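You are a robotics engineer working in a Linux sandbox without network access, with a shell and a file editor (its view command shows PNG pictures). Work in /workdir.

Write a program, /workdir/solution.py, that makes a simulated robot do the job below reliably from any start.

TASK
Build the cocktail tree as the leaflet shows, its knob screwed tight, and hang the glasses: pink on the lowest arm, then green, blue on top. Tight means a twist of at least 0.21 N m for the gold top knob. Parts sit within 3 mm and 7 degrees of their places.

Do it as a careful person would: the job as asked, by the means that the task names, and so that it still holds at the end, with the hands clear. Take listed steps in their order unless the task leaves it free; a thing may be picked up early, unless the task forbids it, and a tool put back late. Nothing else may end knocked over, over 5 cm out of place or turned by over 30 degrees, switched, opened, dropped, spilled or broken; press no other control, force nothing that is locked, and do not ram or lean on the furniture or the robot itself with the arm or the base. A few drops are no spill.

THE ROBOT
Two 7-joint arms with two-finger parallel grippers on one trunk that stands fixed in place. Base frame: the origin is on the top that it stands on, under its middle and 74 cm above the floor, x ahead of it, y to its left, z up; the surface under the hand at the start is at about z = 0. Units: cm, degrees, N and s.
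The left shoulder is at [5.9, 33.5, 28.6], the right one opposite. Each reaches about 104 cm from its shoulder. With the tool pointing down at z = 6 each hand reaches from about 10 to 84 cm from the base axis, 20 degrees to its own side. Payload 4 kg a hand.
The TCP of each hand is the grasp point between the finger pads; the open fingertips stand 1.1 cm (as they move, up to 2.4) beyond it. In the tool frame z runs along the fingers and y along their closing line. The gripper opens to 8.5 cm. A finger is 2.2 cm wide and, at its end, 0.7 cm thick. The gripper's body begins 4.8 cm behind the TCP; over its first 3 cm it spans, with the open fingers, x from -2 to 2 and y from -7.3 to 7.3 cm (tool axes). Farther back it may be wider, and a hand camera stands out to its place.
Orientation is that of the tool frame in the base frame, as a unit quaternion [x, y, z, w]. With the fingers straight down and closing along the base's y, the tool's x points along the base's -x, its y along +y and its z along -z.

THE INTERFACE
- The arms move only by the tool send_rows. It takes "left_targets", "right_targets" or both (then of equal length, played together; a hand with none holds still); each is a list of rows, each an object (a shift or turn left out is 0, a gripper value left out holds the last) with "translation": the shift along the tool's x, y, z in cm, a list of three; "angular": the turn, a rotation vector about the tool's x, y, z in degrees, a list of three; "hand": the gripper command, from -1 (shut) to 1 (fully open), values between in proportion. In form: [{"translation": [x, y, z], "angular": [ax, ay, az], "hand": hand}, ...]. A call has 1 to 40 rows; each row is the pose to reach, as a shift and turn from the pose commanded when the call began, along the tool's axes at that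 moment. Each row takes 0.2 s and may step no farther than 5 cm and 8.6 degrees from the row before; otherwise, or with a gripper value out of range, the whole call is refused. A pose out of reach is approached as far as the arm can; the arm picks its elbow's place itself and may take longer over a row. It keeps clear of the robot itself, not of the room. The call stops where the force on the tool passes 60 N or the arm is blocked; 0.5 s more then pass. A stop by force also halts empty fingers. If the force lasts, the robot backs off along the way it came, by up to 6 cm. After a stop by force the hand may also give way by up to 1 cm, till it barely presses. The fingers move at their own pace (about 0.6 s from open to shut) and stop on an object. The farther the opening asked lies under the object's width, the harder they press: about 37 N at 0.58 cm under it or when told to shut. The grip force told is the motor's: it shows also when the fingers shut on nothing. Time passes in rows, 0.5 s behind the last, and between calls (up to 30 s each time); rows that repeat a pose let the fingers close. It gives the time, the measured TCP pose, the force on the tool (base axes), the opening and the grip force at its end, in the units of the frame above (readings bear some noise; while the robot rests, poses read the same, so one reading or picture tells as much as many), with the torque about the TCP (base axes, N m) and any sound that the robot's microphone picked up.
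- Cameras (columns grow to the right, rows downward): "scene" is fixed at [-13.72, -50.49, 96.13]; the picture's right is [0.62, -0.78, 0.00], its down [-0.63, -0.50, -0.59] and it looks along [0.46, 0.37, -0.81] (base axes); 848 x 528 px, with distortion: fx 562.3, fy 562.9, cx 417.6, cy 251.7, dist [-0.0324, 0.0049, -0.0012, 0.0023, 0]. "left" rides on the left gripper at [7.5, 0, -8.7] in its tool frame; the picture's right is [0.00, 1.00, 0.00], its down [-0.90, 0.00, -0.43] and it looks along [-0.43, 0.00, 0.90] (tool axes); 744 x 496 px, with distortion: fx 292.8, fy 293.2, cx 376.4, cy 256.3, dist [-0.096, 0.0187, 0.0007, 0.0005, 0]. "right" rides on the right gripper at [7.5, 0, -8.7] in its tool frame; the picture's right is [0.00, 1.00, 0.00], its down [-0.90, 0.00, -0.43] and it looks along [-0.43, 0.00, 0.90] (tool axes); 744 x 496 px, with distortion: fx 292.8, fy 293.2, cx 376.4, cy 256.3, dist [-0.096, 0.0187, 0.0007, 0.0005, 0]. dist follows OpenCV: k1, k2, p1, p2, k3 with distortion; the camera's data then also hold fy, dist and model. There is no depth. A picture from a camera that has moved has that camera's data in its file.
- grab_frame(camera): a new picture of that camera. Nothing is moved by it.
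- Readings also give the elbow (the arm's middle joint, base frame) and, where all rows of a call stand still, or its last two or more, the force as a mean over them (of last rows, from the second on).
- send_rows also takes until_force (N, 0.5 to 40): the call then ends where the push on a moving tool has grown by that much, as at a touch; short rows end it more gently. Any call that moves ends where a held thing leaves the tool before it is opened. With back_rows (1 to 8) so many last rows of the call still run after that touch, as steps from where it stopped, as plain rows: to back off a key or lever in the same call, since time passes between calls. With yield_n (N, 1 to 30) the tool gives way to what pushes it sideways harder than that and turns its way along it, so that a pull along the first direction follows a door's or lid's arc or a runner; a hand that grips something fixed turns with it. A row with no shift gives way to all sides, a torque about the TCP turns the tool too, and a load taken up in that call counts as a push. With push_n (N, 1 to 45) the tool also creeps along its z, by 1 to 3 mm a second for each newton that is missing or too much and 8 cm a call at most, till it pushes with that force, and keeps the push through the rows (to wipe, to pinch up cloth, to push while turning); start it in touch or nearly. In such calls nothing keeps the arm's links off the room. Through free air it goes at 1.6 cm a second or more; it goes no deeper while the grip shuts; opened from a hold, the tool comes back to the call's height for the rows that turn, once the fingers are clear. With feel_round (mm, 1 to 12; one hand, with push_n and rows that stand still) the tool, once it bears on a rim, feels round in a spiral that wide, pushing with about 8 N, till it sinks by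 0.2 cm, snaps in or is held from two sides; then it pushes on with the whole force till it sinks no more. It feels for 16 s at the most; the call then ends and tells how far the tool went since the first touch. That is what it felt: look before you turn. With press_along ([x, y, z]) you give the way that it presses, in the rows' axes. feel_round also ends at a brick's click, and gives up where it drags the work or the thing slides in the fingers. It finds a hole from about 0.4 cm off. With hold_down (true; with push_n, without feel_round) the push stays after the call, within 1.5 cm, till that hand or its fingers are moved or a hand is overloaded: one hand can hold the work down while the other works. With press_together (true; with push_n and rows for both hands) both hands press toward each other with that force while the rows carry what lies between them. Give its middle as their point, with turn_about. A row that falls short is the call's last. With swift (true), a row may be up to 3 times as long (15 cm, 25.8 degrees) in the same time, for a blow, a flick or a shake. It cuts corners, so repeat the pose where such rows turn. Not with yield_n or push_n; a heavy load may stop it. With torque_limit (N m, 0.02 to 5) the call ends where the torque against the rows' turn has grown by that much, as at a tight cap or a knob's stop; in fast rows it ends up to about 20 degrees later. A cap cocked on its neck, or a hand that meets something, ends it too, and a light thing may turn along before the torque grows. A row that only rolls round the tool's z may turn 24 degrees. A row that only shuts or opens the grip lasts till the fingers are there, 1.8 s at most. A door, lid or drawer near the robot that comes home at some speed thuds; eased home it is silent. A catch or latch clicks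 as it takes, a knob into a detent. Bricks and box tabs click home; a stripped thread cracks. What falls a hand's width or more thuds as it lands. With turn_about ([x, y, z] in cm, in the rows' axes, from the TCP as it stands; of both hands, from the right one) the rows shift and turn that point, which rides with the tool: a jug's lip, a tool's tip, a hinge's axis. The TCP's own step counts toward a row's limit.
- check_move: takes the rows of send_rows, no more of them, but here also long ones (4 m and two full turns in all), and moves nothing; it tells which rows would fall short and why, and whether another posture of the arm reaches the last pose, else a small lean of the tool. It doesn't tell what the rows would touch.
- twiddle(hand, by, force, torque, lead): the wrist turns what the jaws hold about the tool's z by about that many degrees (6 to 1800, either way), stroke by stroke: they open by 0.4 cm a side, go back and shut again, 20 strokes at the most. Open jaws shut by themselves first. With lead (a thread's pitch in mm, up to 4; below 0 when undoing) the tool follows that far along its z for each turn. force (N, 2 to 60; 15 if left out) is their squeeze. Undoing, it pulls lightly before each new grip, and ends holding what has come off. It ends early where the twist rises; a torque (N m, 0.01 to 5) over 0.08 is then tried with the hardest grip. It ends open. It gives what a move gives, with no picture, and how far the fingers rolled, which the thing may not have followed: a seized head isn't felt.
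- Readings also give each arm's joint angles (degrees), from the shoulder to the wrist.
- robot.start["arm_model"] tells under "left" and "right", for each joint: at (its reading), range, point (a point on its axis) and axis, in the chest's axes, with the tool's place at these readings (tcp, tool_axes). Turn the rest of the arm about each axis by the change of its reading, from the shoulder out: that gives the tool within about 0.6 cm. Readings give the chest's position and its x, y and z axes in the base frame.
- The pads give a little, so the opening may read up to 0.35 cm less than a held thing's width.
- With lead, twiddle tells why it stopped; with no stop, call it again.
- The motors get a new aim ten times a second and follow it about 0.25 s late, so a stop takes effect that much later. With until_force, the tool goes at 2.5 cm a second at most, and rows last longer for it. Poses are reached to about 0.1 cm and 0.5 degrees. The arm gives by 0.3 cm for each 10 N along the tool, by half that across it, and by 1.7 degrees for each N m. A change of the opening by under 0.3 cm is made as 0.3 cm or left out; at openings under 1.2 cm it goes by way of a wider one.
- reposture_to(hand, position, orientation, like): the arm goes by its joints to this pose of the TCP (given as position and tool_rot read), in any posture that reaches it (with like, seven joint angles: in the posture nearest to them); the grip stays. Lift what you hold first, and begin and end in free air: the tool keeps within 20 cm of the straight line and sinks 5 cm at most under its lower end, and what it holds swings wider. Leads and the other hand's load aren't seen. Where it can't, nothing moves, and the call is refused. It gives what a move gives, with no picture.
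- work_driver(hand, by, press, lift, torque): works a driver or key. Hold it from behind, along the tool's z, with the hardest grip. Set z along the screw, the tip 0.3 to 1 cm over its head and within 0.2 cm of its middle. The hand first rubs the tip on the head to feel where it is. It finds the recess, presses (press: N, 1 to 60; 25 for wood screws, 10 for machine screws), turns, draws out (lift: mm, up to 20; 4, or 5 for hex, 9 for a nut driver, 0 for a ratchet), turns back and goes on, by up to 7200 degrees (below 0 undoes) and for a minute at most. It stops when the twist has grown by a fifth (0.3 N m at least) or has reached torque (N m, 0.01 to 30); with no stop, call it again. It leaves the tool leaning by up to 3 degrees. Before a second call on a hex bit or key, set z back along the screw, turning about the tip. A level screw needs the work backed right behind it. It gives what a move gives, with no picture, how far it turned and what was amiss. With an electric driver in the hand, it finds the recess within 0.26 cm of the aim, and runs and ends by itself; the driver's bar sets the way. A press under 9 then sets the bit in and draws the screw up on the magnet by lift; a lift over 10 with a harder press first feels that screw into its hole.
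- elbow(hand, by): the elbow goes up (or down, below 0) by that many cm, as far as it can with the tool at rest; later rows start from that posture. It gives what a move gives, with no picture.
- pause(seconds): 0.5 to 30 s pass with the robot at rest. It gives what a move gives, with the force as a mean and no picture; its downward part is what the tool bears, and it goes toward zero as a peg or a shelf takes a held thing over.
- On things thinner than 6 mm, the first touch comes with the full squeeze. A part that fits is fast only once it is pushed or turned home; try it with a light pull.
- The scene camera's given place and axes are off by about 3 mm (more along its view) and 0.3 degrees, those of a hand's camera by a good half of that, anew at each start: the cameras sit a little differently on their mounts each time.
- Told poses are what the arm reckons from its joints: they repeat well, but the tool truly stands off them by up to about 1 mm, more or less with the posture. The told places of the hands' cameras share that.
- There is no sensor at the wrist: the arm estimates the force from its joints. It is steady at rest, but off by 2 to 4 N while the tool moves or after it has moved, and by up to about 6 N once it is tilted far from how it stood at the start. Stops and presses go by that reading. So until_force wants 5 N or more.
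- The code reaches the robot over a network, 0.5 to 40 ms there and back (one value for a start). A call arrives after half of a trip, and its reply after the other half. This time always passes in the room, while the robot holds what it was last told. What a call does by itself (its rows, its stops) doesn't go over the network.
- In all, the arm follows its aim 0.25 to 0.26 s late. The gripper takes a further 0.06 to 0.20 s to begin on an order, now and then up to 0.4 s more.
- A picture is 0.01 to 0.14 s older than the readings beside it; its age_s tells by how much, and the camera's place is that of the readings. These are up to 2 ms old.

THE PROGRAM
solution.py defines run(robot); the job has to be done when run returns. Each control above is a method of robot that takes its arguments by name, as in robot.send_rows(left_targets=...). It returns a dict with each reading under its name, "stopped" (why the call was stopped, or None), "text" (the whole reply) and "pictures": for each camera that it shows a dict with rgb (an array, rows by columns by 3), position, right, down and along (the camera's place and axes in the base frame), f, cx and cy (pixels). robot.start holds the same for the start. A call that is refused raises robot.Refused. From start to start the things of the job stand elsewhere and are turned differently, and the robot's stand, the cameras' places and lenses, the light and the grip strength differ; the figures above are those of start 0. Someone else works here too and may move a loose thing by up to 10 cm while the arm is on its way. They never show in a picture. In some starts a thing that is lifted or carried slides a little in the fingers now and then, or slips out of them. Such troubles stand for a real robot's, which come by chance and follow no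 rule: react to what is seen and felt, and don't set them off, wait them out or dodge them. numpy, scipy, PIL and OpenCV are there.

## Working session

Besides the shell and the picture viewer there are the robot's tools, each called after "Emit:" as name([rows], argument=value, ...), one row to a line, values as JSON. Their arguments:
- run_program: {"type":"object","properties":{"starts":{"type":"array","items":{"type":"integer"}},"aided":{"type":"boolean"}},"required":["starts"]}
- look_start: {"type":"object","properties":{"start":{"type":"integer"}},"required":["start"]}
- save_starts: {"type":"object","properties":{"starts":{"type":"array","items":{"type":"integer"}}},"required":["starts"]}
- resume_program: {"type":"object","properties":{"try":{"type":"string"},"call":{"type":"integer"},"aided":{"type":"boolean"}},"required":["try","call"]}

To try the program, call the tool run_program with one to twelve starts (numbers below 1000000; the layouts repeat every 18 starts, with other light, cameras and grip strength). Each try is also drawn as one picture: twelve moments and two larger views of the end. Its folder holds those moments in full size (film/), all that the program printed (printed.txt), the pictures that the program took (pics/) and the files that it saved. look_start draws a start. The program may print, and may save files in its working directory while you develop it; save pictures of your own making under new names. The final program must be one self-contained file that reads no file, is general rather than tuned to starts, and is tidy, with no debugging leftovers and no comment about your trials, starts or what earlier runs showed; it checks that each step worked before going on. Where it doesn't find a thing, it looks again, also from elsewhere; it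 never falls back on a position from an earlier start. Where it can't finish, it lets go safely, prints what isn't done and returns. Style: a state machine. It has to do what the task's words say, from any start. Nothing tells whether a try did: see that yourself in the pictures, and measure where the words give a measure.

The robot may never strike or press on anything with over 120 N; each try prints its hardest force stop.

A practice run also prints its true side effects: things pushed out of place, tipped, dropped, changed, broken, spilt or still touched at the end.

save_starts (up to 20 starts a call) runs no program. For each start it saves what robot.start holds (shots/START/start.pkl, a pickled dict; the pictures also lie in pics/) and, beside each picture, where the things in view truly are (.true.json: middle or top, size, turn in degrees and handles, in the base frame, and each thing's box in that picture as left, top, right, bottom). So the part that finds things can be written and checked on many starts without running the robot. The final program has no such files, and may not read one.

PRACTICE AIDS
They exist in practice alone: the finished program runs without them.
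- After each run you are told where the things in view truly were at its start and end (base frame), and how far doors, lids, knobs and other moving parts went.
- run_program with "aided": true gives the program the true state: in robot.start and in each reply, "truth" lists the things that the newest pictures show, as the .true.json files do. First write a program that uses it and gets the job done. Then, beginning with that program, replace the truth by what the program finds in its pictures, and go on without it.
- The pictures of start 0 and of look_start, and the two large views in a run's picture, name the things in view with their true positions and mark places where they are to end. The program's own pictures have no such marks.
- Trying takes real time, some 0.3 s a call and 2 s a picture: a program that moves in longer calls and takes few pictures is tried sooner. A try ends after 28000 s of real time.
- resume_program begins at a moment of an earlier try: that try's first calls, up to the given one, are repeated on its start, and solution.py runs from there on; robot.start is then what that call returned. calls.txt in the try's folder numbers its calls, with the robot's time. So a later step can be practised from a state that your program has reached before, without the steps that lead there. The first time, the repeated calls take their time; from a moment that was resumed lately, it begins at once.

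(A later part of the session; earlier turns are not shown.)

```bash
cd /workdir && cat src/60_job.py
```

```text
# ---------------------------------------------------------------- the job

class Job:
    """The state machine. Each state is a method that returns the next state, or None at the end."""
    MOST_SETBACKS, MOST_LOOKS, TOUCH = 30, 12, 8.0
    SURVEY_STATIONS = ((46, 0), (25, 0), (34, 16))      # x, and how far outward from where the hand starts

    def __init__(self, robot):
        self.body = Body(robot)
        self.eyes, self.bench = Eyes(self.body), Bench(self.body)
        self.scout = Scout(self.bench)
        self.random = np.random.default_rng(0)
        self.hand = HANDS[0]    # the hand at work
        self.waypoints = []     # its tool poses from free air down to the work
        self.step = None        # the place on the tree that is being filled
        self.pick = None
        self.hold = None        # the held part's pose in the tool frame
        self.grip_sight = None  # the same as the camera showed it when it was gripped, and the cm of outline seen
        self.views = []         # pictures taken since anything last moved
        self.looks = self.setbacks = self.rolled = 0
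        self.measured = self.tight = False

    def run(self):
        state = self.survey
        while state:
            try:
                state = state()
            except Trouble as trouble:
                print(f"Setback: {trouble}.")
                self.setbacks += 1
                state = self.recover if self.bench.room and self.setbacks <= self.MOST_SETBACKS else self.give_up

    # -------- getting about

    def travel(self, hand, joints):
        """Takes an arm through free air to a posture; False if there is no way."""
        bench = self.bench
        load = bench.held if hand == self.hand else None
        planner = bench.planner(hand, bench.obstacles(hand, other_parked=False), load, self.hold)
        path = planner.transit(self.body.joints(hand), joints, self.random)
        for waypoint in path or []:
            self.body.reposture(hand, waypoint)
        return path is not None

    def park(self, hand):
        goal = self.bench.parked_joints(hand)
        tools = self.body.kinematics[hand].forward([goal, self.body.joints(hand)])[0]
        if apart(*tools)[0] > 3 and not self.travel(hand, goal):
            raise Trouble(f"the {hand} arm has no way to get clear")

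    def go(self, ways, opening=None):
        """Brings a hand to the start of the best approach that it can get to."""
        self.back_out()
        for way in ways[:8]:
            self.park(other(way.hand))
            self.hand = way.hand
            if opening and abs(self.body.opening(way.hand) - opening) > 0.3:
                self.body.fingers(way.hand, opening)
            if self.travel(way.hand, way.joints):
                self.waypoints = way.waypoints
                return way
        raise Trouble("no arm has a way to get there")

    def back_out(self):
        """Takes the hand back up the way that it came."""
        for pose in self.waypoints[::-1]:
            if pose[2, 3] > self.body.tool(self.hand)[2, 3] + 0.3:
                self.body.move(self.hand, pose)
        self.waypoints = []

    def aim(self, goal):
        """Moves the waypoints along with their goal."""
        self.waypoints = [shifted(goal, pose[:3, 3] - self.waypoints[-1][:3, 3]) for pose in self.waypoints]

    def gripping(self, kind):
        return abs(self.body.opening(self.hand) - SHAPES[kind].width) < 0.6

    def held(self):
        return Thing(self.bench.held, self.body.tool(self.hand) @ self.hold)

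    # -------- states that look

    def survey(self):
        """Looks over the table from above, and finds the room and the things."""
        body, starts = self.body, {hand: self.body.tool(hand) for hand in HANDS}
        for hand in HANDS:
            self.eyes.calibrate(hand, body.robot.start["pictures"][hand])
        for station, (x, outward) in enumerate(self.SURVEY_STATIONS):
            for hand, side in zip(HANDS, (1, -1)):
                body.line(hand, make_pose((x, starts[hand][1, 3] + side * outward, 46), starts[hand][:3, :3]))
            self.views += [self.eyes.look(camera) for camera in (HANDS if station else ("scene", *HANDS))]
            self.bench.room = find_room(self.views) if station else None
            if self.bench.room:
                self.scout.search(self.views, fallen=False)
                self.eyes.scene_shift = self.scout.misalignment(self.views[0])
                self.views[0].centre = self.views[0].centre + self.eyes.scene_shift
                self.scout.find_clutter(self.views)
                return self.search
        raise Trouble("the leaflets and the walls are not to be seen")

    def search(self):
        """Looks from one place after another until every thing is found."""
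        bench, scout = self.bench, self.scout
        scout.search(self.views, fallen=bool(bench.steps))
        missing = [kind for kind in ("base", *KIT) if bench.missing(kind)]
        if missing and self.looks < self.MOST_LOOKS:
            self.looks += 1
            ways = bench.ways_to_look(scout.next_lookout(), 36, (0, -20, 20), (1,))
            if ways:
                self.go(ways, FULL_OPENING)
                self.views = self.views[-8:] + [self.eyes.look(self.hand)]
            return self.search
        self.looks, scout.looked_at = 0, []
        if "base" in missing:
            raise Trouble("the tree's base is not to be found")
        return self.choose if self.measured else self.measure_tree

    def search_anew(self, *views):
        """Something has moved: earlier pictures no longer count."""
        self.views = [*views, self.eyes.look("scene")]
        self.back_out()
        return self.search

    def measure_tree(self):
        """Looks straight down on the post, for its place and the turn of its six sides."""
        bench, body = self.bench, self.body
        top = bench.base.pose[:3, 3] + POST_SHOULDER * UP
        self.go(bench.ways_to_look(top, 8 if len(bench.fitted) < 6 else 13, (0,), (3, 6, 12)), FULL_OPENING)
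        wide = self.eyes.look(self.hand)
        if not self.scout.base_is_there(wide):
            return self.search_anew(wide)
        body.move(self.hand, self.waypoints[-1])
        self.measured = self.scout.measure_tree(wide, self.eyes.look(self.hand))
        if not self.measured:
            raise Trouble("the tree does not look as it should")
        if not bench.fitted:
            bench.choose_layout()
        return self.choose

    def choose(self):
        """Takes up the leaflet's next step."""
        bench = self.bench
        self.back_out()
        if not self.tight and any(part.kind == "knob" for part in bench.fitted):
            return self.screw
        self.step = next((step for step in bench.steps if step not in bench.fitted), None)
        if self.step is None:
            return self.inspect
        if not self.scout.check(self.eyes.look("scene")):
            return self.search_anew()
        return self.approach

    # -------- states that handle a part

    def approach(self):
        """Brings the open fingers over a part, looking on the way down whether it is still there."""
        bench, scout, kind = self.bench, self.scout, self.step.kind
        picks = bench.picks(self.step)
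        if not picks:
            raise Trouble(f"no {kind} is in sight and within reach")
        way = self.go([pick.approach for pick in picks], SHAPES[kind].opening)
        self.pick = next(pick for pick in picks if pick.approach is way)
        thing, views = self.pick.thing, []
        self.hold = np.linalg.inv(way.waypoints[-1]) @ thing.pose
        for stop in (0, 2):
            for pose in self.waypoints[1:stop + 1]:
                self.body.move(self.hand, pose)
            views.append(self.eyes.look(self.hand))
            pose, shares, seen = scout.locate(thing, views, 0.8, rise=0.1)
            if (seen[-1] > 0.25 and shares[-1] < 0.5) or apart(pose, thing.pose)[0] > 1.2:
                bench.loose.remove(thing)
            if not scout.check(views[-1]) or thing not in bench.loose:
                print("A part is no longer where it was.")
                return self.search_anew(views[-1])
            thing.pose = pose
            self.aim(pose @ np.linalg.inv(self.hold))
        return self.grip

    def grip(self):
        body, thing = self.body, self.pick.thing
        body.move(self.hand, self.waypoints[-1], until_force=self.TOUCH)
        body.settle(self.hand, self.waypoints[-1])
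        body.fingers(self.hand, 0)
        self.bench.loose.remove(thing)
        self.bench.held = thing.kind
        if not self.gripping(thing.kind):
            raise Trouble(f"the fingers did not shut on the {thing.kind}")
        sight, _, length = self.scout.in_hand(thing.kind, body.tool(self.hand), self.hold, self.eyes.look(self.hand))
        self.grip_sight = np.linalg.inv(sight) @ self.hold, length
        return self.carry if self.pick.to_tree else self.set_down

    def check_hold(self, view):
        """Follows a part that slides in the fingers; tells by how many cm and degrees it has."""
        kind, (bias, full_length) = self.bench.held, self.grip_sight
        if not self.gripping(kind):
            raise Trouble(f"the {kind} has slipped out of the fingers")
        sight, share, length = self.scout.in_hand(kind, self.body.tool(self.hand), self.hold, view)
        shift, turn = apart(sight @ bias, self.hold)
        if length < 0.5 * full_length or share < 0.5 or (shift < 0.15 and turn < 2.5):
            return 0, 0
        self.hold = sight @ bias
        return shift, turn

    def carry(self):
        self.back_out()
        self.check_hold(self.eyes.look(self.hand))
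        ways = self.bench.ways_to_place(self.hand, self.hold, self.step)
        if not ways:
            return self.set_down
        self.go(ways)
        return self.align

    def align(self):
        """Brings the part to just over the post or the ring, by what the camera shows of both."""
        body, step = self.body, self.step
        spin = np.linalg.inv(step.pose) @ self.waypoints[-1] @ self.hold
        for stop in (0, 2):
            if stop:
                body.move(self.hand, self.waypoints[stop])
            view = self.eyes.look(self.hand)
            shift, turn = self.check_hold(view)
            if not self.scout.follow(step.anchor, view, self.held()):
                raise Trouble("the tree is not where it was")
            if shift > 0.7 or turn > 6:
                return self.carry
            self.aim(step.pose @ spin @ np.linalg.inv(self.hold))
        body.settle(self.hand, self.waypoints[2])
        return self.insert

    def insert(self):
        """Lowers the part to its seat, slowly while it enters."""
        body, step = self.body, self.step
        seat = shifted(self.waypoints[-1], UP * (THREAD_LENGTH - 0.1 if step.kind == "knob" else 0))
        entered = shifted(seat, UP * max(self.waypoints[2][2, 3] - seat[2, 3] - 3.2, 0))
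        stopped = body.line(self.hand, entered, pace=0.25, until_force=self.TOUCH)
        if not stopped and entered[2, 3] > seat[2, 3] + 0.1:
            body.line(self.hand, seat, until_force=self.TOUCH)
        if not self.gripping(step.kind):
            raise Trouble(f"the {step.kind} has slipped out of the fingers")
        if body.tool(self.hand)[2, 3] > seat[2, 3] + (0.3 if step.kind == "knob" else 0.7):
            raise Trouble(f"the {step.kind} does not go down to its seat")
        return self.release

    def release(self):
        bench, step = self.bench, self.step
        self.body.fingers(self.hand, SHAPES[step.kind].opening)
        bench.held = None
        bench.fitted.append(step)
        self.back_out()
        if step.kind != "knob" and self.scout.in_place(step, [self.eyes.look(self.hand)]) is False:
            bench.fitted.remove(step)
            raise Trouble(f"the {step.kind} does not sit in its place")
        return self.choose

    def screw(self):
        """Turns the knob, which stands on the stud, until it is tight."""
        bench, body, shape = self.bench, self.body, SHAPES["knob"]
        knob = next(part for part in bench.fitted if part.kind == "knob")
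        hold = np.linalg.inv(grip_on(shape, 0, shape.grips[0]))
        ways = [way for hand in HANDS for way in bench.ways_to_place(hand, hold, knob)]
        self.go(sorted(ways, key=lambda way: way.cost), shape.opening)
        full_roll = 3600 * THREAD_LENGTH / THREAD_PITCH
        for _ in range(6):
            goal = shifted(self.waypoints[-1], UP * THREAD_LENGTH * max(1 - self.rolled / full_roll, 0))
            body.move(self.hand, goal, until_force=self.TOUCH)
            body.settle(self.hand, goal)
            rolled, self.tight = body.twiddle(self.hand, 720)
            self.rolled += rolled
            if self.tight:
                return self.choose
        raise Trouble("the knob does not come tight")

    def set_down(self):
        """Stands the held part on a free spot, to take it anew."""
        bench, body, kind = self.bench, self.body, self.bench.held
        self.back_out()
        self.go(bench.ways_to_set_down(self.hand, kind, self.hold))
        body.move(self.hand, self.waypoints[2])
        body.line(self.hand, self.waypoints[-1], pace=0.4, until_force=self.TOUCH)
        if not self.gripping(kind):
            raise Trouble(f"the {kind} has slipped out of the fingers")
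        pose = self.held().pose
        body.fingers(self.hand, SHAPES[kind].opening)
        bench.held = None
        bench.loose.append(Thing(kind, upright((*pose[:2, 3], 0), yaw_of(pose))))
        self.back_out()
        return self.choose if self.measured else self.search_anew(self.eyes.look(self.hand))

    # -------- states that end the job, or mend it

    def recover(self):
        """Gets the hand back into free air, and then finds out how things stand."""
        bench = self.bench
        self.measured = False
        if bench.held and not self.gripping(bench.held):
            self.scout.looked_at, lost = [], self.held()
            self.body.fingers(self.hand, SHAPES[bench.held].opening)
            bench.held = None
        self.back_out()
        return self.set_down if bench.held else self.search_anew(self.eyes.look(self.hand))

    def inspect(self):
        """A last look at the whole tree; what is not in its place is done again."""
        bench = self.bench
        self.go(bench.ways_to_look(bench.base.pose[:3, 3] + 14 * UP, 34, (0, -20, 20), (1,)), FULL_OPENING)
        view = self.eyes.look(self.hand)
        amiss = [part for part in bench.fitted if part.kind in COLOURS and self.scout.in_place(part, [view]) is False]
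        if amiss:
            bench.fitted = [part for part in bench.fitted if part not in amiss]
            raise Trouble(f"a {amiss[0].kind} glass does not hang in its ring")
        for hand in HANDS:
            self.park(hand)
        print("The tree is built, its knob is tight and the glasses hang.")

    def give_up(self):
        print("Not done:", [step.kind for step in self.bench.steps if step not in self.bench.fitted])


def run(robot):
    Job(robot).run()
```

```bash
cd /workdir && cat src/20_plan.py src/30_motion.py
```

```text
# ---------------------------------------------------------------- what is in the way

@dataclass(eq=False)
class Thing:
    """A part of the kit, or the tree's base."""
    kind: str
    pose: np.ndarray
    anchor: "Thing" = None      # what carries it on the tree: the base, or an arm

    def middle(self):
        return carry(self.pose, [(0, 0, BASE_TOP / 2 if self.kind == "base" else SHAPES[self.kind].height / 2)])[0]

    def cover(self):
        """Tinted balls that cover it in a picture."""
        if self.kind != "base":
            return tinted(place_balls(self.pose, SHAPES[self.kind].balls), MESHES[self.kind].tints[0])
        disc = [(*radius * corner, 1.2, 1.7) for radius in (2, 4, 6) for corner in polygon(3 * radius)]
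        post = [(0, 0, z, 0.9) for z in np.arange(BASE_TOP, STUD_TOP, 1.1)]
        return np.vstack([tinted(place_balls(self.pose, disc), BLACK), tinted(place_balls(self.pose, post), GOLD)])

    def overlaps(self, thing):
        balls = self.cover()
        return (ball_gaps(balls[:, :3], thing.cover()[:, :4]) - balls[:, 3]).min() < -1.2

    def solids(self, margin):
        """Upright rounded slabs that cover it: (x0, y0, x1, y1, radius, bottom, top, margin)."""
        def slab(first, second, radius, bottom, top):
            (x0, y0, z0), (x1, y1, z1) = carry(self.pose, [first, second])
            return x0, y0, x1, y1, radius, min(z0, z1) + bottom, max(z0, z1) + top, margin

        def disc(x, radius, bottom, top):
            return slab((x, 0, 0), (x, 0, 0), radius, bottom, top)

        if self.kind == "base":
            return [disc(0, BASE_RADIUS, 0, BASE_TOP), disc(0, POST_RADIUS, 0, STUD_TOP)]
        shape = SHAPES[self.kind]
        if self.kind == "arm":
            return [slab((-6, 0, 0), (6, 0, 0), BAR_HALF_WIDTH, 0, ARM_HEIGHT), disc(0, HUB_RADIUS, 0, ARM_HEIGHT),
                    disc(-RING_DISTANCE, RING_RADIUS, 0, ARM_HEIGHT), disc(RING_DISTANCE, RING_RADIUS, 0, ARM_HEIGHT)]
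        if lean_of(self.pose) > 30:
            return [slab((0, 0, 0.5), (0, 0, shape.height - 0.5), shape.radius, -shape.radius, shape.radius)]
        return [disc(0, shape.radius, 0, shape.height)]


@dataclass
class Room:
    """The walls behind and to the left of the table, and the leaflets' poses (middle of the front edge)."""
    back: float
    side: float
    leaflets: list
    clutter: list = field(default_factory=list)     # solids over what is no part of the kit

    def leaflet_faces(self):
        """For each leaflet the planes (outward normal, offset) of the wedge that it fills."""
        slope = unit([-1, 0, LEAFLET_SLOPE])
        faces = np.array([(*slope, 0), (0, 1, 0, LEAFLET_WIDTH / 2), (0, -1, 0, LEAFLET_WIDTH / 2),
                          (0, 0, 1, LEAFLET_HEIGHT), (1, 0, 0, LEAFLET_DEPTH), (-1, 0, 0, 0)])
        normals = [faces[:, :3] @ pose[:3, :3].T for pose in self.leaflets]
        return [(n, faces[:, 3] + n @ pose[:3, 3]) for n, pose in zip(normals, self.leaflets)]


MAST_SOLIDS = [(0, 0, 0, 0, 5.05, 0, 6.3, 0.4), (0, 0, 0, 0, 3.3, 6.3, 9.2, 0.4), (-9, 0, 5.7, 0, 1.7, 9.1, 11, 0.4),
               *((-10, y, 6.5, y, 1.0, 9.1, 11, 0.4) for y in (-1.7, 1.7))]
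MAST_BALLS = ([(-0.2 - 0.254 * (z - 10), 0, z, 2.3) for z in range(12, 90, 3)]
              + [(-12, y, 83, 7.5) for y in (-4, 4)])


class Obstacles:
    """All that a moving arm must keep clear of. Slack is the distance less the margin due to a thing."""
    TABLE_MARGIN, WALL_MARGIN, ROBOT_MARGIN, FAR = 0.1, 1.2, 1.5, 7.0

    def __init__(self, room, supports, solids, balls):
        """The table and the supports are what a load may rest on."""
        self.room = room
        self.solids = np.array(supports + solids, np.float32)
        self.balls = np.array(balls, np.float32)
        self.faces = room.leaflet_faces()
        self.bearing = [0] + [3 + len(self.faces) + k for k in range(len(supports))]

    def slack(self, balls):
        """For stacked sets of balls, the slack to each obstacle; FAR where it is plainly ample."""
        balls = balls.astype(np.float32)
        centres, radii = np.ascontiguousarray(balls[..., :3]), balls[..., 3]
        x, y, z = (np.ascontiguousarray(balls[..., k]) for k in range(3))
        low, high = centres.min((0, 1)) - radii.max() - self.FAR, centres.max((0, 1)) + radii.max() + self.FAR
        columns = [z - self.TABLE_MARGIN, self.room.back - x - self.WALL_MARGIN, self.room.side - y - self.WALL_MARGIN]
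        for normals, offsets in self.faces:
            planes = [x * nx + y * ny + z * nz - offset for (nx, ny, nz), offset in zip(normals.tolist(), offsets.tolist())]
            columns.append(np.maximum.reduce(planes) - self.WALL_MARGIN)
        for x0, y0, x1, y1, radius, bottom, top, margin in self.solids:
            if (top < low[2] or min(x0, x1) - radius > high[0] or max(x0, x1) + radius < low[0]
                    or min(y0, y1) - radius > high[1] or max(y0, y1) + radius < low[1]):
                columns.append(None)
                continue
            dx, dy = x - x0, y - y0
            if x0 != x1 or y0 != y1:
                share = np.clip((dx * (x1 - x0) + dy * (y1 - y0)) / ((x1 - x0) ** 2 + (y1 - y0) ** 2), 0, 1)
                dx, dy = dx - share * (x1 - x0), dy - share * (y1 - y0)
            beside, above = np.sqrt(dx * dx + dy * dy) - radius, np.maximum(bottom - z, z - top)
            outside = np.sqrt(np.maximum(beside, 0) ** 2 + np.maximum(above, 0) ** 2)
            columns.append(outside + np.minimum(np.maximum(beside, above), 0) - margin)
        reach = self.balls[:, 3:]
        near = self.balls[((self.balls[:, :3] + reach > low) & (self.balls[:, :3] - reach < high)).all(1)]
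        columns.append(ball_gaps(centres, near) - self.ROBOT_MARGIN if len(near) else None)
        return np.stack([np.full(len(balls), self.FAR) if column is None else (column - radii).min(-1)
                         for column in columns], -1)


def ball_gaps(points, balls):
    """The distance from each point to the nearest ball's surface; both may be stacked."""
    centres = balls[..., :3]
    squares = ((points ** 2).sum(-1)[..., None] - 2 * points @ np.swapaxes(centres, -1, -2)
               + (centres ** 2).sum(-1)[..., None, :])
    return (np.sqrt(np.maximum(squares, 0)) - balls[..., None, :, 3]).min(-1)


def crowding(slack):
    """A cost that grows as things get near, and is infinite where a margin is broken."""
    return np.where(slack.min(-1) > 0, np.exp(-np.clip(slack, 0, 30) / 1.2).sum(-1), np.inf)


# ---------------------------------------------------------------- planning

@dataclass
class Approach:
    """A way to a tool pose: by the joints to its first waypoint, then in straight lines."""
    hand: str
    index: int          # of the goal among those offered
    waypoints: list     # tool poses; the last is the goal
    joints: np.ndarray  # at the first waypoint
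    cost: float


class Planner:
    """Plans the moves of one arm among obstacles, with an optional load (balls in the tool frame)."""
    TRANSIT_SLACK, LINK_ALLOWANCE, JOINT_ROOM = 2.2, 1.2, 6.0

    def __init__(self, hand, kinematics, obstacles, openings, load=None):
        self.hand, self.kinematics, self.obstacles, self.load = hand, kinematics, obstacles, load
        self.balls = np.unique(np.vstack([hand_balls(opening) for opening in openings]), axis=0)

    def hand_slack(self, tools, may_rest=False):
        slack = self.obstacles.slack(place_balls(tools, self.balls))
        if self.load is None:
            return slack
        load_slack = self.obstacles.slack(place_balls(tools, self.load))
        if may_rest:
            load_slack[:, self.obstacles.bearing] = np.inf
        return np.minimum(slack, load_slack)

    def link_slack(self, joints):
        """The slack of the links to the obstacles, and of the hand to its own upper arm."""
        links, tools = self.kinematics.link_balls(joints)
        coarse = self.balls[self.balls[:, 3] > 0.7]
        hand = place_balls(tools, coarse if self.load is None else np.vstack([coarse, self.load]))
        own = (ball_gaps(hand[..., :3], links[:, :5]) - hand[..., 3]).min(-1, keepdims=True)
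        return np.hstack([self.obstacles.slack(links[:, 2:]) - self.LINK_ALLOWANCE, own - 1.0]), tools

    def slack(self, joints):
        links, tools = self.link_slack(joints)
        return np.minimum(links.min(1), self.hand_slack(tools).min(1))

    def approaches(self, goals, offsets, costs, now):
        """The feasible approaches to the goals, best first.

        offsets[i] lists the waypoints of goal i as shifts from it, beginning nearest to the goal.
        """
        goals, offsets = np.array(goals), np.array(offsets, float)
        corners = np.concatenate([np.zeros((len(goals), 1, 3)), offsets], 1)
        steps = [corners[:, 0]]
        for first, second in zip(np.swapaxes(corners, 0, 1), np.swapaxes(corners, 0, 1)[1:]):
            count = int(np.ceil(np.linalg.norm(second - first, axis=1).max() / 1.6))
            steps += [first + (second - first) * k / count for k in range(1, count + 1)]
        steps = np.stack(steps, 1)

        alive, least = np.arange(len(goals)), None
        for step in range(steps.shape[1]):
            slack = self.hand_slack(shifted(goals[alive], steps[alive, step]), may_rest=True)
            least = slack if least is None else np.minimum(least, slack)
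            free = least.min(1) > 0
            alive, least, slack = alive[free], least[free], slack[free]
            if not len(alive):
                return []
        hand_cost = np.asarray(costs, float)[alive] + crowding(least) + 1.5 * np.clip(3 - slack.min(1), 0, 3)

        which, swivel, joints = self.kinematics.postures(goals[alive])
        index, cost = alive[which], hand_cost[which] + np.abs(swivel) / 45
        worst = np.zeros(len(index))
        for step in sorted({*range(0, steps.shape[1], 3), steps.shape[1] - 1}):
            if not len(index):
                return []
            joints, reached = self.kinematics.follow(joints, shifted(goals[index], steps[index, step]))
            room = np.minimum(self.kinematics.room(joints), joints[:, 3] - 16)
            strain = crowding(self.link_slack(joints)[0]) + np.clip(20 - room, 0, 20) / 10
            worst = np.maximum(worst, np.where(reached & (room > self.JOINT_ROOM), strain, np.inf))
            index, cost, joints, worst = (a[np.isfinite(worst)] for a in (index, cost, joints, worst))
        cost = cost + worst + np.abs(joints - now).max(1, initial=0) / 150
        return [Approach(self.hand, index[k], [shifted(goals[index[k]], s) for s in corners[index[k], ::-1]],
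                         joints[k], cost[k]) for k in np.argsort(cost)[:40]]

    def transit(self, start, goal, random):
        """Joint waypoints from start to goal through free air, or None."""
        ends = np.array([start, goal])
        spare = np.minimum(self.slack(ends) - 0.15, self.TRANSIT_SLACK)

        def free(first, second):
            joints = np.linspace(first, second, int(np.abs(second - first).max() / 2.5) + 2)
            away = np.abs(joints[:, None] - ends).max(2)
            needed = np.minimum((spare + away / 15).min(1), self.TRANSIT_SLACK)
            return all((self.slack(joints[k::4]) >= needed[k::4]).all() for k in range(min(4, len(joints))))

        path = [ends[0], ends[1]] if free(*ends) else self._search(ends, free, random)
        if path is None:
            return None
        short = [path[0]]
        while len(path) > 1:
            far = next((k for k in range(len(path) - 1, 1, -1) if free(path[0], path[k])), 1)
            path = path[far:]
            short += self._split(short[-1], path[0])
        return short[1:]

    def _search(self, ends, free, random):
        """Grows a tree of free moves from each end until the two meet."""
        trees = [[[ends[0]]], [[ends[1]]]]
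        for attempt in range(260):
            sample = ends[0] + random.uniform(0, 1, 7) * (ends[1] - ends[0])
            sample += (0.4 + attempt / 130) * random.normal((0, -12, 0, -15, 0, 0, 0), (18, 14, 15, 18, 18, 20, 20))
            sample = np.clip(sample, self.kinematics.low + 8, self.kinematics.high - 8)
            joined = []
            for tree in trees:
                nearest = min(tree, key=lambda path: np.abs(path[-1] - sample) @ (3, 3, 2, 2, 1, 1, 0.4))
                for share in (1, 0.35):
                    point = nearest[-1] + share * (sample - nearest[-1])
                    if free(nearest[-1], point):
                        tree.append(nearest + [point])
                        joined += [tree[-1]] if share == 1 else []
                        break
            if len(joined) == 2:
                return joined[0] + joined[1][-2::-1]
        return None

    def _split(self, first, second):
        """Cuts a joint move into pieces over which the tool neither strays nor sinks much."""
        track = self.kinematics.forward(np.linspace(first, second, 15))[0][:, :3, 3]
        stray = np.linalg.norm(track - np.linspace(track[0], track[-1], 15), axis=1).max()
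        if stray < 14 and track[:, 2].min() > track[[0, -1], 2].min() - 3:
            return [second]
        middle = (first + second) / 2
        return self._split(first, middle) + self._split(middle, second)


# ---------------------------------------------------------------- moving

class Trouble(Exception):
    """A step did not work out."""


class Body:
    """The robot's two arms: readings, the pose last commanded, and the basic moves."""

    def __init__(self, robot):
        self.robot, self.reading = robot, robot.start
        self.kinematics = {hand: Kinematics(robot.start, hand) for hand in HANDS}
        self.commanded = {hand: self.tool(hand) for hand in HANDS}

    def tool(self, hand):
        turn = Rotation.from_quat(self.reading[hand + "_tool_rot"]).as_matrix()
        return make_pose(self.reading[hand + "_position"], turn)

    def joints(self, hand):
        return np.array(self.reading[hand + "_joint angles"], float)

    def opening(self, hand):
        return float(np.clip(self.reading[hand + "_finger_gap"], 0, FULL_OPENING))

    def balls(self, hand):
        """Balls that cover an arm and its hand as they stand."""
        links = self.kinematics[hand].link_balls(self.joints(hand))[0][0]
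        return np.vstack([links, place_balls(self.tool(hand), hand_balls(self.opening(hand)))])

    def columns(self):
        """The arms' fixed columns and shoulders, as solids."""
        solids = []
        for x, y, z in (k.shoulder for k in self.kinematics.values()):
            solids += [(x, y, x, y, 4.65, 0, z, 0.4), (x - 4, y - 1, x - 4, y + 1, 2.6, 0, 13, 0.4),
                       (x, y, x, y, 5.4, z - 9, z, 0.4), (x, y, x, y, 6.3, z - 5.5, z + 6, 0.4)]
        return solids

    def call(self, control, hand, target, arguments):
        """Runs a control that should leave the hand at target; returns why it stopped early, if it did."""
        try:
            self.reading = getattr(self.robot, control)(**arguments)
        except self.robot.Refused as refusal:
            raise Trouble(f"{control} was refused: {refusal}") from refusal
        stopped = self.reading["stopped"]
        there = target is not None and np.linalg.norm(target[:3, 3] - self.tool(hand)[:3, 3]) < 0.5
        self.commanded[hand] = target if there and not stopped else self.tool(hand)
        return stopped

    def line(self, hand, target, pace=2.5, **options):
        """Moves the tool in a straight line, pace cm a row; returns why it stopped early, if it did."""
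        step = np.linalg.inv(self.commanded[hand]) @ target
        shift, turn = step[:3, 3], turn_of(step)
        count = int(np.ceil(max(min(np.linalg.norm(shift) / pace, 40), np.linalg.norm(turn) / 6, 1)))
        rows = [{"translation": (shift * k / count).tolist(), "angular": (turn * k / count).tolist()}
                for k in range(1, count + 1)]
        stopped = self.call("send_rows", hand, target, {hand + "_targets": rows, **options})
        if not stopped and np.linalg.norm(target[:3, 3] - self.tool(hand)[:3, 3]) > 1.0:
            return "the move fell short"
        return stopped

    def move(self, hand, target, **options):
        """A straight move that nothing should stop."""
        stopped = self.line(hand, target, **options)
        if stopped:
            raise Trouble(f"the {hand} hand was stopped: {stopped}")

    def settle(self, hand, target):
        """Takes out what the last move has left between the tool and its target."""
        for _ in range(2):
            miss = np.linalg.inv(self.tool(hand)) @ target
            if np.linalg.norm(miss[:3, 3]) < 0.06 and np.linalg.norm(turn_of(miss)) < 0.4:
                return
            self.move(hand, self.commanded[hand] @ miss)

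    def fingers(self, hand, opening):
        row = {"hand": float(np.clip(2 * opening / FULL_OPENING - 1, -1, 1))}
        return self.call("send_rows", hand, self.commanded[hand], {hand + "_targets": [row] * 3})

    def reposture(self, hand, joints, halvings=3):
        """Goes by the joints to a posture, in halves if the robot finds no way there in one."""
        target = self.kinematics[hand].forward(joints)[0][0]
        try:
            stopped = self.call("reposture_to", hand, target, {
                "hand": hand, "position": target[:3, 3].tolist(), "like": joints.tolist(),
                "orientation": Rotation.from_matrix(target[:3, :3]).as_quat().tolist()})
        except Trouble:
            if not halvings:
                raise
            self.reposture(hand, (self.joints(hand) + joints) / 2, halvings - 1)
            return self.reposture(hand, joints, halvings - 1)
        if stopped:
            raise Trouble(f"the {hand} arm was stopped on its way: {stopped}")

    def twiddle(self, hand, degrees):
        """Turns the knob, clockwise if degrees is above 0; tells how far, and whether it came tight."""
        stopped = self.call("twiddle", hand, None, {"hand": hand, "by": degrees, "torque": TIGHT_TORQUE,
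                                                    "lead": float(np.copysign(THREAD_PITCH, degrees))})
        return abs(self.reading.get("fingers rolled", 0)), "torque" in (stopped or "")
```

```bash
cd /workdir && cat src/35_bench.py src/40_view.py src/45_eyes.py
```

```text
# ---------------------------------------------------------------- what is where, and how to get at it

PARKED = {"left": np.array([-20, 3, 0, 20, 0, 85, 0]), "right": np.array([0, 0, 0, 20, 0, 85, 0])}


def other(hand):
    return HANDS[1 - HANDS.index(hand)]


def grip_on(shape, side, grip):
    """The tool's pose in a part's frame when it holds the part from that side."""
    x, z, tilt = grip
    return upright((0, 0, 0), side) @ tool_pose((x, 0, z), 0, tilt) @ make_pose((0, 0, shape.pad_depth - fingertip(shape.width)))


def above_table(tool, shape):
    """The tool pose, raised if need be so that the fingertips stay off the table."""
    corners = carry(tool, [(x, 0, fingertip(shape.width)) for x in (-1.1, 1.1)])
    return shifted(tool, UP * max(0.0, 0.25 - corners[:, 2].min()))


@dataclass
class Pick:
    thing: Thing
    approach: Approach
    to_tree: bool       # whether this grip also serves to put the part in its place


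class Bench:
    """The room, the tree so far and the loose parts."""

    def __init__(self, body):
        self.body = body
        self.room = None
        self.base, self.base_found = Thing("base", np.eye(4)), False
        self.steps = []         # the leaflet's parts in their order, each where it is to end
        self.fitted = []        # those of them that are there
        self.loose = []
        self.held = None        # the kind of part that is in a hand

    def tree(self):
        return [self.base] + self.fitted if self.base_found else []

    def things(self):
        return self.tree() + self.loose

    def tree_mesh(self):
        return Mesh([(colour, carry(np.linalg.inv(self.base.pose) @ thing.pose, grid))
                     for thing in self.tree() for colour, grid in SURFACES[thing.kind]])

    def missing(self, kind):
        """How many things of a kind are not known to be anywhere."""
        if kind == "base":
            return int(not self.base_found)
        return KIT[kind] - sum(thing.kind == kind for thing in self.fitted + self.loose) - (self.held == kind)

    def add(self, thing):
        self.room.clutter = [solid for solid in self.room.clutter if np.linalg.norm(thing.cover()[:, :2] - solid[:2], axis=1).min() > 7]
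        if thing.kind == "base":
            self.shift(self.base, upright(thing.pose[:3, 3], yaw_of(self.base.pose)))
            self.base_found = True
        else:
            self.loose.append(thing)

    def shift(self, anchor, pose):
        """Puts the base or an arm at a pose, with all that it carries."""
        change, anchor.pose = pose @ np.linalg.inv(anchor.pose), pose
        for step in self.steps:
            if step.anchor is anchor:
                self.shift(step, change @ step.pose)

    def lay_out(self, first_yaw):
        """Lists the leaflet's steps, with the lowest arm so far turned from the base's own yaw."""
        def on(anchor, kind, position, yaw=0.0):
            return Thing(kind, anchor.pose @ upright(position, yaw), anchor)

        self.steps = []
        for level in range(3):
            height = BASE_TOP + level * LEVEL_HEIGHT
            self.steps.append(on(self.base, "spacer", height * UP))
            self.steps.append(on(self.base, "arm", (height + SPACER_HEIGHT) * UP, first_yaw + level * LEVEL_TURN))
        self.steps.append(on(self.base, "knob", STUD_FOOT * UP))
        for colour, arm in zip(COLOURS, self.steps[1:6:2]):
            self.steps += [on(arm, colour, (end * RING_DISTANCE, 0, ARM_HEIGHT - GLASS_SHOULDER)) for end in (1, -1)]

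    def parked_joints(self, hand):
        return PARKED[hand] * self.body.kinematics[hand].signs

    def obstacles(self, hand, without=None, bearing=(), other_parked=True):
        """What one arm must keep clear of; its load may touch the things that are bearing."""
        supports = [solid for thing in bearing if thing is not without for solid in thing.solids(0.15)]
        solids = [solid for thing in self.things() if thing not in (without, *bearing)
                  for solid in thing.solids(0.6 if thing in self.loose else 0.3)]
        if not self.base_found:
            solids.append((45, -130, 45, 130, 37, 0, STUD_TOP, 0.5))
        if other_parked:
            links, tools = self.body.kinematics[other(hand)].link_balls(self.parked_joints(other(hand)))
            arm = np.vstack([links[0], place_balls(tools[0], [(0, 0, -3, 8.5), (2, 0, -13, 9)])])
        else:
            arm = self.body.balls(other(hand))
        solids += self.room.clutter + MAST_SOLIDS + self.body.columns()
        return Obstacles(self.room, supports, solids, np.vstack([MAST_BALLS, arm]))

    def planner(self, hand, obstacles, kind=None, hold=None):
        """A planner for the bare hand, or for one that has a part at the pose hold in its frame."""
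        kinematics = self.body.kinematics[hand]
        if kind is None:
            return Planner(hand, kinematics, obstacles, [self.body.opening(hand)])
        shape = SHAPES[kind]
        return Planner(hand, kinematics, obstacles, [shape.width, shape.opening], place_balls(hold, shape.balls))

    def ways_to_look(self, spot, distance, tilts, rises):
        """Approaches, of either hand, that set its camera so far from a spot with a free line of sight."""
        sight = np.array([(*CAMERA_PLACE[:2], z, 0.3) for z in np.arange(-4, CAMERA_PLACE[2] + distance - 9, 2)]).reshape(-1, 4)
        sides = range(0, 360, 30)
        goals = [tool_pose(spot, side, tilt) @ make_pose(-CAMERA_PLACE - distance * UP) for tilt in tilts for side in sides]
        costs = np.repeat(np.abs(tilts) / 15, len(sides))
        ways = []
        for hand in HANDS:
            planner = Planner(hand, self.body.kinematics[hand], self.obstacles(hand), [FULL_OPENING], sight if len(sight) else None)
            ways += planner.approaches(goals, [np.outer(rises, UP)] * len(goals), costs, self.body.joints(hand))
        return sorted(ways, key=lambda way: way.cost)

    def ways_to_place(self, hand, hold, step):
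        """Approaches that bring a held part to its place on the tree."""
        if step.kind in COLOURS:
            rises, bearing = [(2.5, 6, 9), (2.5, 8, 15)], [step.anchor]
        else:
            rises, bearing = [STUD_TOP - step.pose[2, 3] + np.array([0.5, 2, 4.5])], self.tree()
        yaws = range(0, 360, 180 if step.kind == "arm" else 15)
        goals = [step.pose @ upright((0, 0, 0), yaw) @ np.linalg.inv(hold) for yaw in yaws for _ in rises]
        offsets = [np.outer(rise, UP) for _ in yaws for rise in rises]
        planner = self.planner(hand, self.obstacles(hand, step, bearing), step.kind, hold)
        return planner.approaches(goals, offsets, np.zeros(len(goals)), self.body.joints(hand))

    def ways_to_set_down(self, hand, kind, hold):
        """Approaches that stand a held part on a free spot of the table, where it is easy to take."""
        shape, obstacles = SHAPES[kind], self.obstacles(hand)
        spots = np.array([(x, y, 0) for x in np.arange(16, self.room.back - 12, 3) for y in np.arange(-33, 34, 3.0)])
        spots = spots + (0, self.base.pose[1, 3] * 0.6, 0)
        probes = np.hstack([spots + 4 * UP, np.zeros((len(spots), 1))])[:, None]
        space = obstacles.slack(probes)[:, 1:].min(1) - shape.radius
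        space = np.minimum(space, np.linalg.norm(spots - self.base.pose[:3, 3], axis=1) - 13 - shape.radius)
        reach = np.max([np.abs(np.linalg.norm((spots - k.shoulder)[:, :2], axis=1) - 46)
                        for k in self.body.kinematics.values()], 0)
        costs = np.clip(reach - 15, 0, None) / 4 + np.clip(11 - space, 0, None) / 1.5
        planner, yaws = self.planner(hand, obstacles, kind, hold), range(0, 360, 30)
        for best in np.argsort(costs)[:80].reshape(-1, 8):
            goals = [upright(spots[k], yaw) @ np.linalg.inv(hold) for k in best for yaw in yaws]
            ways = planner.approaches(goals, [np.outer((2.5, 6, 11), UP)] * len(goals),
                                      np.repeat(costs[best], len(yaws)), self.body.joints(hand))
            if ways:
                return ways
        return []

    def ways_to_take(self, hand, thing, grip):
        """Approaches that take a loose part: from straight above, or in from the side under an overhang."""
        shape, rest = SHAPES[thing.kind], [thing.pose]
        if thing.kind == "spacer" and lean_of(thing.pose) > 30:
            rest.append(thing.pose @ make_pose((0, 0, shape.height), (180, 0, 0)))
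        goals, offsets, costs = [], [], []
        for pose in rest:
            for side in range(0, 360, 180 if thing.kind == "arm" else 15):
                tool = pose @ grip_on(shape, side, grip)
                if abs(tool[2, 1]) > 0.1 or tool[2, 2] > -0.3:
                    continue
                out = unit((tool[:3, 0] * 0.1 - tool[:3, 2]) * (1, 1, 0))
                goals += [above_table(tool, shape)] * 3
                offsets += [np.outer((3.5, 7, 11), UP), np.outer((3.5, 9, 19), UP),
                            [1.5 * UP, 3.5 * UP + 7 * out, 12 * UP + 9 * out]]
                costs += [0, 0.7, 1.5]
        if not goals:
            return []
        hold = np.linalg.inv(grip_on(shape, 0, grip))
        planner = self.planner(hand, self.obstacles(hand, without=thing), thing.kind, hold)
        return planner.approaches(goals, offsets, costs, self.body.joints(hand))

    def placing_costs(self, step):
        """For each hand and grip, what it costs to put a part in this place."""
        shape, costs = SHAPES[step.kind], {}
        for hand in HANDS:
            for rank, grip in enumerate(shape.grips):
                ways = self.ways_to_place(hand, np.linalg.inv(above_table(grip_on(shape, 0, grip), shape)), step)
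                costs[hand, grip] = 0.5 * rank + (ways[0].cost if ways else np.inf)
        return costs

    def picks(self, step):
        """The ways to take a part for this step, best first; else those that only get it out of its corner."""
        placing = self.placing_costs(step)
        for to_tree in (True, False):
            ranked = []
            for (hand, grip), cost in placing.items():
                if np.isfinite(cost) != to_tree:
                    continue
                for thing in (thing for thing in self.loose if thing.kind == step.kind):
                    # What lies near the tree goes first, before the tree overhangs it.
                    later = 0.4 * min(np.linalg.norm(thing.middle() - self.base.middle()), 24)
                    ranked += [(way.cost + later + (cost if to_tree else 0), Pick(thing, way, to_tree))
                               for way in self.ways_to_take(hand, thing, grip)[:3]]
            if ranked:
                return [pick for _, pick in sorted(ranked, key=lambda entry: entry[0])]
        return []

    def choose_layout(self):
        """Turns the design by sixths of a turn so that its arms and glasses have most room."""
        def strain(yaw):
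            self.lay_out(yaw)
            total = 0
            for k, step in enumerate(self.steps):
                self.fitted = self.steps[:k]
                total += min(40, *self.placing_costs(step).values()) if step.kind not in ("spacer", "knob") else 0
            return total

        self.lay_out(min((0.0, 60.0, 120.0), key=strain))
        self.fitted = []
# ---------------------------------------------------------------- pictures

HUES = {"gold": 74.0, "pink": -22.0, "green": 143.0, "blue": -119.0}    # in the plane log(R / G), log(G / B)
HAND_DOUBT, SCENE_DOUBT = 0.12, 0.4
FINE_REACH = 3.0        # pixels


class View:
    """One picture, its camera, and for each tint how much each pixel looks like it."""

    def __init__(self, picture, shift=(0, 0, 0), blockers=tinted([]), doubt=HAND_DOUBT):
        """blockers are the tinted balls that covered the robot; doubt is how many cm the camera may be off."""
        self.rgb, self.blockers, self.doubt = np.ascontiguousarray(picture["rgb"]), blockers, doubt
        self.origin = np.array(picture["position"]) + shift
        self.axes = unit([picture["right"], picture["down"], picture["along"]])
        self.focus = np.array([picture["f"], picture.get("fy", picture["f"])])
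        self.centre = np.array([picture["cx"], picture["cy"]])
        self.lens = np.array(picture.get("dist", np.zeros(5)), float)
        self.size = np.array(self.rgb.shape[1::-1])

        some = self.rgb[::6, ::6].reshape(-1, 3) + 1.0
        some = some[some[:, 1] > 0.55 * np.percentile(some[:, 1], 75)]
        neutral = np.median(some[:, 1]) * np.median(some / some[:, 1:2], 0)
        relative = cv2.GaussianBlur(self.rgb.astype(np.float32), (0, 0), 0.6) / neutral.astype(np.float32)
        red, green, blue = np.moveaxis(np.log(relative + 0.1), -1, 0)
        self.brightness = relative.mean(-1)
        looks = {}
        for tint, hue in HUES.items():
            cos, sin, _ = heading(hue).astype(np.float32)
            along, across = (red - green) * cos + (green - blue) * sin, (red - green) * sin - (green - blue) * cos
            looks[tint] = (along - 1.2 * np.abs(across) - 0.06) / 0.26
        colourful = np.clip(np.maximum.reduce(list(looks.values())), 0, 1)
        surround = cv2.medianBlur(np.clip(100 * self.brightness[::4, ::4], 0, 255).astype(np.uint8), 21)
        surround = cv2.resize(surround, tuple(self.size)).astype(np.float32) / 100
        glare = np.clip((self.brightness / np.maximum(surround, 0.7) - 1.2) / 0.25, 0, 1)
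        looks["black"] = np.clip((0.9 - self.brightness / np.clip(surround, 0.75, 1.3)) / 0.6, 0, 1) * (1 - colourful)
        looks["gold"] = np.maximum(looks["gold"], glare)
        self.looks = [(255 * np.clip(looks[tint], 0, 1)).astype(np.uint8) for tint in TINTS]

    def project(self, points):
        """Pixel places of points; those behind the camera land far outside the picture."""
        local = (points - self.origin) @ self.axes.T
        ahead = local[..., 2] > 0.5
        x, y = (np.where(ahead, local[..., k] / np.maximum(local[..., 2], 0.5), 99) for k in (0, 1))
        k1, k2, p1, p2, k3 = self.lens
        square = np.minimum(x * x + y * y, 4)
        gain = 1 + square * (k1 + square * (k2 + square * k3)) + 2 * np.clip(p1 * y + p2 * x, -0.05, 0.05)
        return np.stack([x * gain + p2 * square, y * gain + p1 * square], -1) * self.focus + self.centre

    def shows(self, pixels, border=3):
        return ((pixels >= border) & (pixels <= self.size - 1 - border)).all(-1)

    def index(self, pixels):
        columns, rows = np.moveaxis(np.clip(np.round(pixels), 0, self.size - 1).astype(int), -1, 0)
        return rows, columns

    def sample(self, image, pixels):
        """An image's values at a grid of pixel places."""
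        places = np.clip(pixels, -1, self.size).astype(np.float32)
        return cv2.remap(image, places, None, cv2.INTER_LINEAR, borderMode=cv2.BORDER_REPLICATE).astype(np.float32)

    def clear(self, points, others, tints=None):
        """Which points no ball hides, nor, if their tints are given, backs with the same tint."""
        balls = np.vstack([self.blockers, others])
        centres, rays = balls[:, :3] - self.origin, unit(points - self.origin)
        ranges = np.linalg.norm(centres, axis=1)
        widths = np.arcsin(np.minimum(balls[:, 3] / ranges, 1)) + 2 / self.focus[0]
        middle = unit(rays.sum(0))
        spread = np.arccos(np.clip(rays @ middle, -1, 1).min(initial=1))
        near = (ranges > balls[:, 3] + 0.5) & (np.arccos(np.clip(centres @ middle / ranges, -1, 1)) < spread + widths)
        met = rays @ unit(centres[near]).T > np.cos(widths[near])
        matters = (ranges - 0.5 * balls[:, 3])[near] < np.linalg.norm(points - self.origin, axis=1)[:, None]
        if tints is not None:
            matters |= balls[near, 4] == tints[:, None]
        return ~(met & matters).any(1)

    def depths(self, others):
        """For each pixel the distance to the nearest ball that it shows."""
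        balls = np.vstack([self.blockers, others])
        ranges = np.linalg.norm(balls[:, :3] - self.origin, axis=1)
        rays = unit(balls[:, :3] - self.origin)
        aside = unit(np.cross(rays, (0.9, 0.3, 0.1)))
        rims = self.project(balls[:, None, :3] + balls[:, None, 3:4] * (polygon(12) @ np.stack([aside, np.cross(rays, aside)], 1)))
        image = np.full(self.rgb.shape[:2], np.inf, np.float32)
        for k in np.argsort(-ranges):
            if ranges[k] > balls[k, 3] + 0.5 and np.abs(rims[k]).max() < 3000:
                cv2.fillConvexPoly(image, rims[k].astype(np.int32), float(ranges[k]))
        return image

    def across(self, pixels, normals, tints, offsets):
        """How much like its own tint the picture looks along each normal, from 0 to 1."""
        places = pixels[:, None] + offsets[:, None] * normals[:, None]
        values = np.zeros(places.shape[:2], np.float32)
        for tint in np.unique(tints):
            values[tints == tint] = self.sample(self.looks[tint], places[tints == tint]) / 255
        return values

    def edges(self, pixels, normals, tints, reach):
        """For points of an outline: how far outward the picture's edge lies, in pixels, and how plain it is."""
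        offsets = np.arange(-reach - 2, reach + 2.01, 0.5)
        values = self.across(pixels, normals, tints, offsets)
        drop = np.maximum(values[:, :-8] + values[:, 2:-6] - values[:, 6:-2] - values[:, 8:], 0) / 2
        offsets = offsets[4:-4]
        nearness = np.exp(-(offsets / reach) ** 2)
        if reach > FINE_REACH:
            best = (drop * nearness).argmax(1)
            return offsets[best], drop[np.arange(len(best)), best]
        sides = [self.sample(self.rgb, pixels[:, None] + (offsets + half)[:, None] * normals[:, None]) for half in (-0.5, 0.5)]
        weights = (np.linalg.norm(sides[1] - sides[0], axis=-1) ** 2 * np.minimum(drop, 0.4)) ** 1.5 * nearness
        return weights @ offsets / (weights.sum(1) + 1e-6), drop.max(1)


def visible_outline(mesh, pose, view, others):
    """The part of a mesh's outline that nothing hides: points (own frame), pixels, normals and tints."""
    points, normals, tints = mesh.outline(view, pose)
    seen = view.clear(carry(pose, points), others, tints)
    return points[seen], view.project(carry(pose, points[seen])), normals[seen], tints[seen]


def fit(mesh, pose, views, spread, others=tinted([]), search=1.0, axes=np.eye(3)):
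    """The pose that lays a mesh's outline on the edges in the views.

    spread tells how far the given pose may be off along and about the axes, search how far to look for edges.
    """
    pivot = make_pose(carry(pose, [mesh.pivot])[0], axes)
    spread, state = np.array(spread, float), np.zeros(6)

    def posed(state):
        return pivot @ make_pose(state[:3] * spread[:3], state[3:] * spread[3:]) @ np.linalg.inv(pivot) @ pose

    for share in (1, 0.6, 0.3, 0, 0, 0):
        now, parts = posed(state), []
        nudged = np.array([posed(state + step) for step in 0.01 * np.eye(6)])
        for view in views:
            points, pixels, normals, tints = visible_outline(mesh, now, view, others)
            if len(points) < 8:
                continue
            scale = view.focus[0] / np.median(np.linalg.norm(carry(now, points) - view.origin, axis=1))
            reach = np.clip(np.round(share * search * scale), FINE_REACH + (share > 0.5), 30)
            offsets, plain = view.edges(pixels, normals, tints, reach)
            rates = ((view.project(carry(nudged, points)) - pixels) * normals).sum(-1).T / 0.01
            noise = (0.25 if reach == FINE_REACH else 0.12 * reach) * view.doubt / HAND_DOUBT
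            parts.append((rates / noise, offsets / noise, np.clip(2.5 * plain - 0.25, 0, 1) * min(1, 60 / len(points))))
        if not parts:
            break
        rates, offsets, trust = (np.concatenate(part) for part in zip(*parts))
        step = np.zeros(6)
        for softness in (16, 8, 4, 2, 2):
            weighted = rates.T * trust / (1 + ((offsets - rates @ step) / softness) ** 2) ** 2
            step = np.linalg.solve(weighted @ rates + np.eye(6), weighted @ offsets - state)
        state = state + step
    return posed(state)


def agreement(mesh, pose, view, others=tinted([])):
    """The share of a mesh's visible outline that the picture bears out, and that outline's length in cm."""
    points, pixels, normals, tints = visible_outline(mesh, pose, view, others)
    if len(points) < 8:
        return 0.0, 0.0
    scale = view.focus[0] / np.median(np.linalg.norm(carry(pose, points) - view.origin, axis=1))
    values = view.across(pixels, normals, tints, np.array([-1, -0.5, 0.5, 1]) * (2.2 + view.doubt * scale))
    drop = values[:, :2].max(1) - values[:, 2:].min(1)
    return np.clip((drop - 0.1) / 0.3, 0, 1).mean(), len(points) * OUTLINE_STEP / scale


def sharpness(view, pixels, normals, tints):
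    """How closely the picture's edges follow an outline."""
    values = view.across(pixels, normals, tints, np.array([-1.5, 1.5]))
    return (values[:, 0] - values[:, 1]).sum() / (len(values) + 1)


def balls_in(solids):
    """Balls that fill upright rounded slabs."""
    return [(x, y, z, 1.08 * radius) for x0, y0, x1, y1, radius, bottom, top, _ in solids
            for x, y in np.linspace((x0, y0), (x1, y1), int(np.hypot(x1 - x0, y1 - y0) / radius * 1.5) + 1)
            for z in np.linspace(bottom, top, int((top - bottom) / radius * 1.5) + 3)[1:-1]]


class Eyes:
    """Takes pictures. Each hand's camera is set right by where it sees its own finger pads."""
    PAD_BACKS = [(0, side * y, z, radius) for side in (-1, 1) for y, z, radius in ((6, -3, 1.7), (5.7, -0.9, 1.25))]

    def __init__(self, body):
        self.body, self.mount = body, {hand: np.zeros(3) for hand in HANDS}
        self.scene_shift = np.zeros(2)      # pixels

    def calibrate(self, hand, picture):
        tool = self.body.tool(hand)
        seen = fit(Mesh(pad_surfaces(FULL_OPENING)), tool, [View(picture)], (0.3, 0.3, 0.3, 0, 0, 0),
                   tinted(place_balls(tool, self.PAD_BACKS), BLACK), search=0.6)
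        self.mount[hand] = -(np.linalg.inv(tool) @ seen)[:3, 3]

    def view(self, camera, picture):
        body = self.body
        blockers = [tinted(balls_in(body.columns())), tinted(MAST_BALLS + balls_in(MAST_SOLIDS), BLACK)]
        for hand in HANDS:
            blockers.append(tinted(body.kinematics[hand].link_balls(body.joints(hand))[0][0]))
            blockers.append(tinted(place_balls(body.tool(hand), hand_balls(body.opening(hand)) + (0, 0, 0, 0.2)), BLACK))
        if camera in HANDS:
            return View(picture, body.tool(camera)[:3, :3] @ self.mount[camera], np.vstack(blockers))
        view = View(picture, blockers=np.vstack(blockers), doubt=SCENE_DOUBT)
        view.centre = view.centre + self.scene_shift
        return view

    def look(self, camera):
        return self.view(camera, self.body.robot.grab_frame(camera=camera)["pictures"][camera])
```

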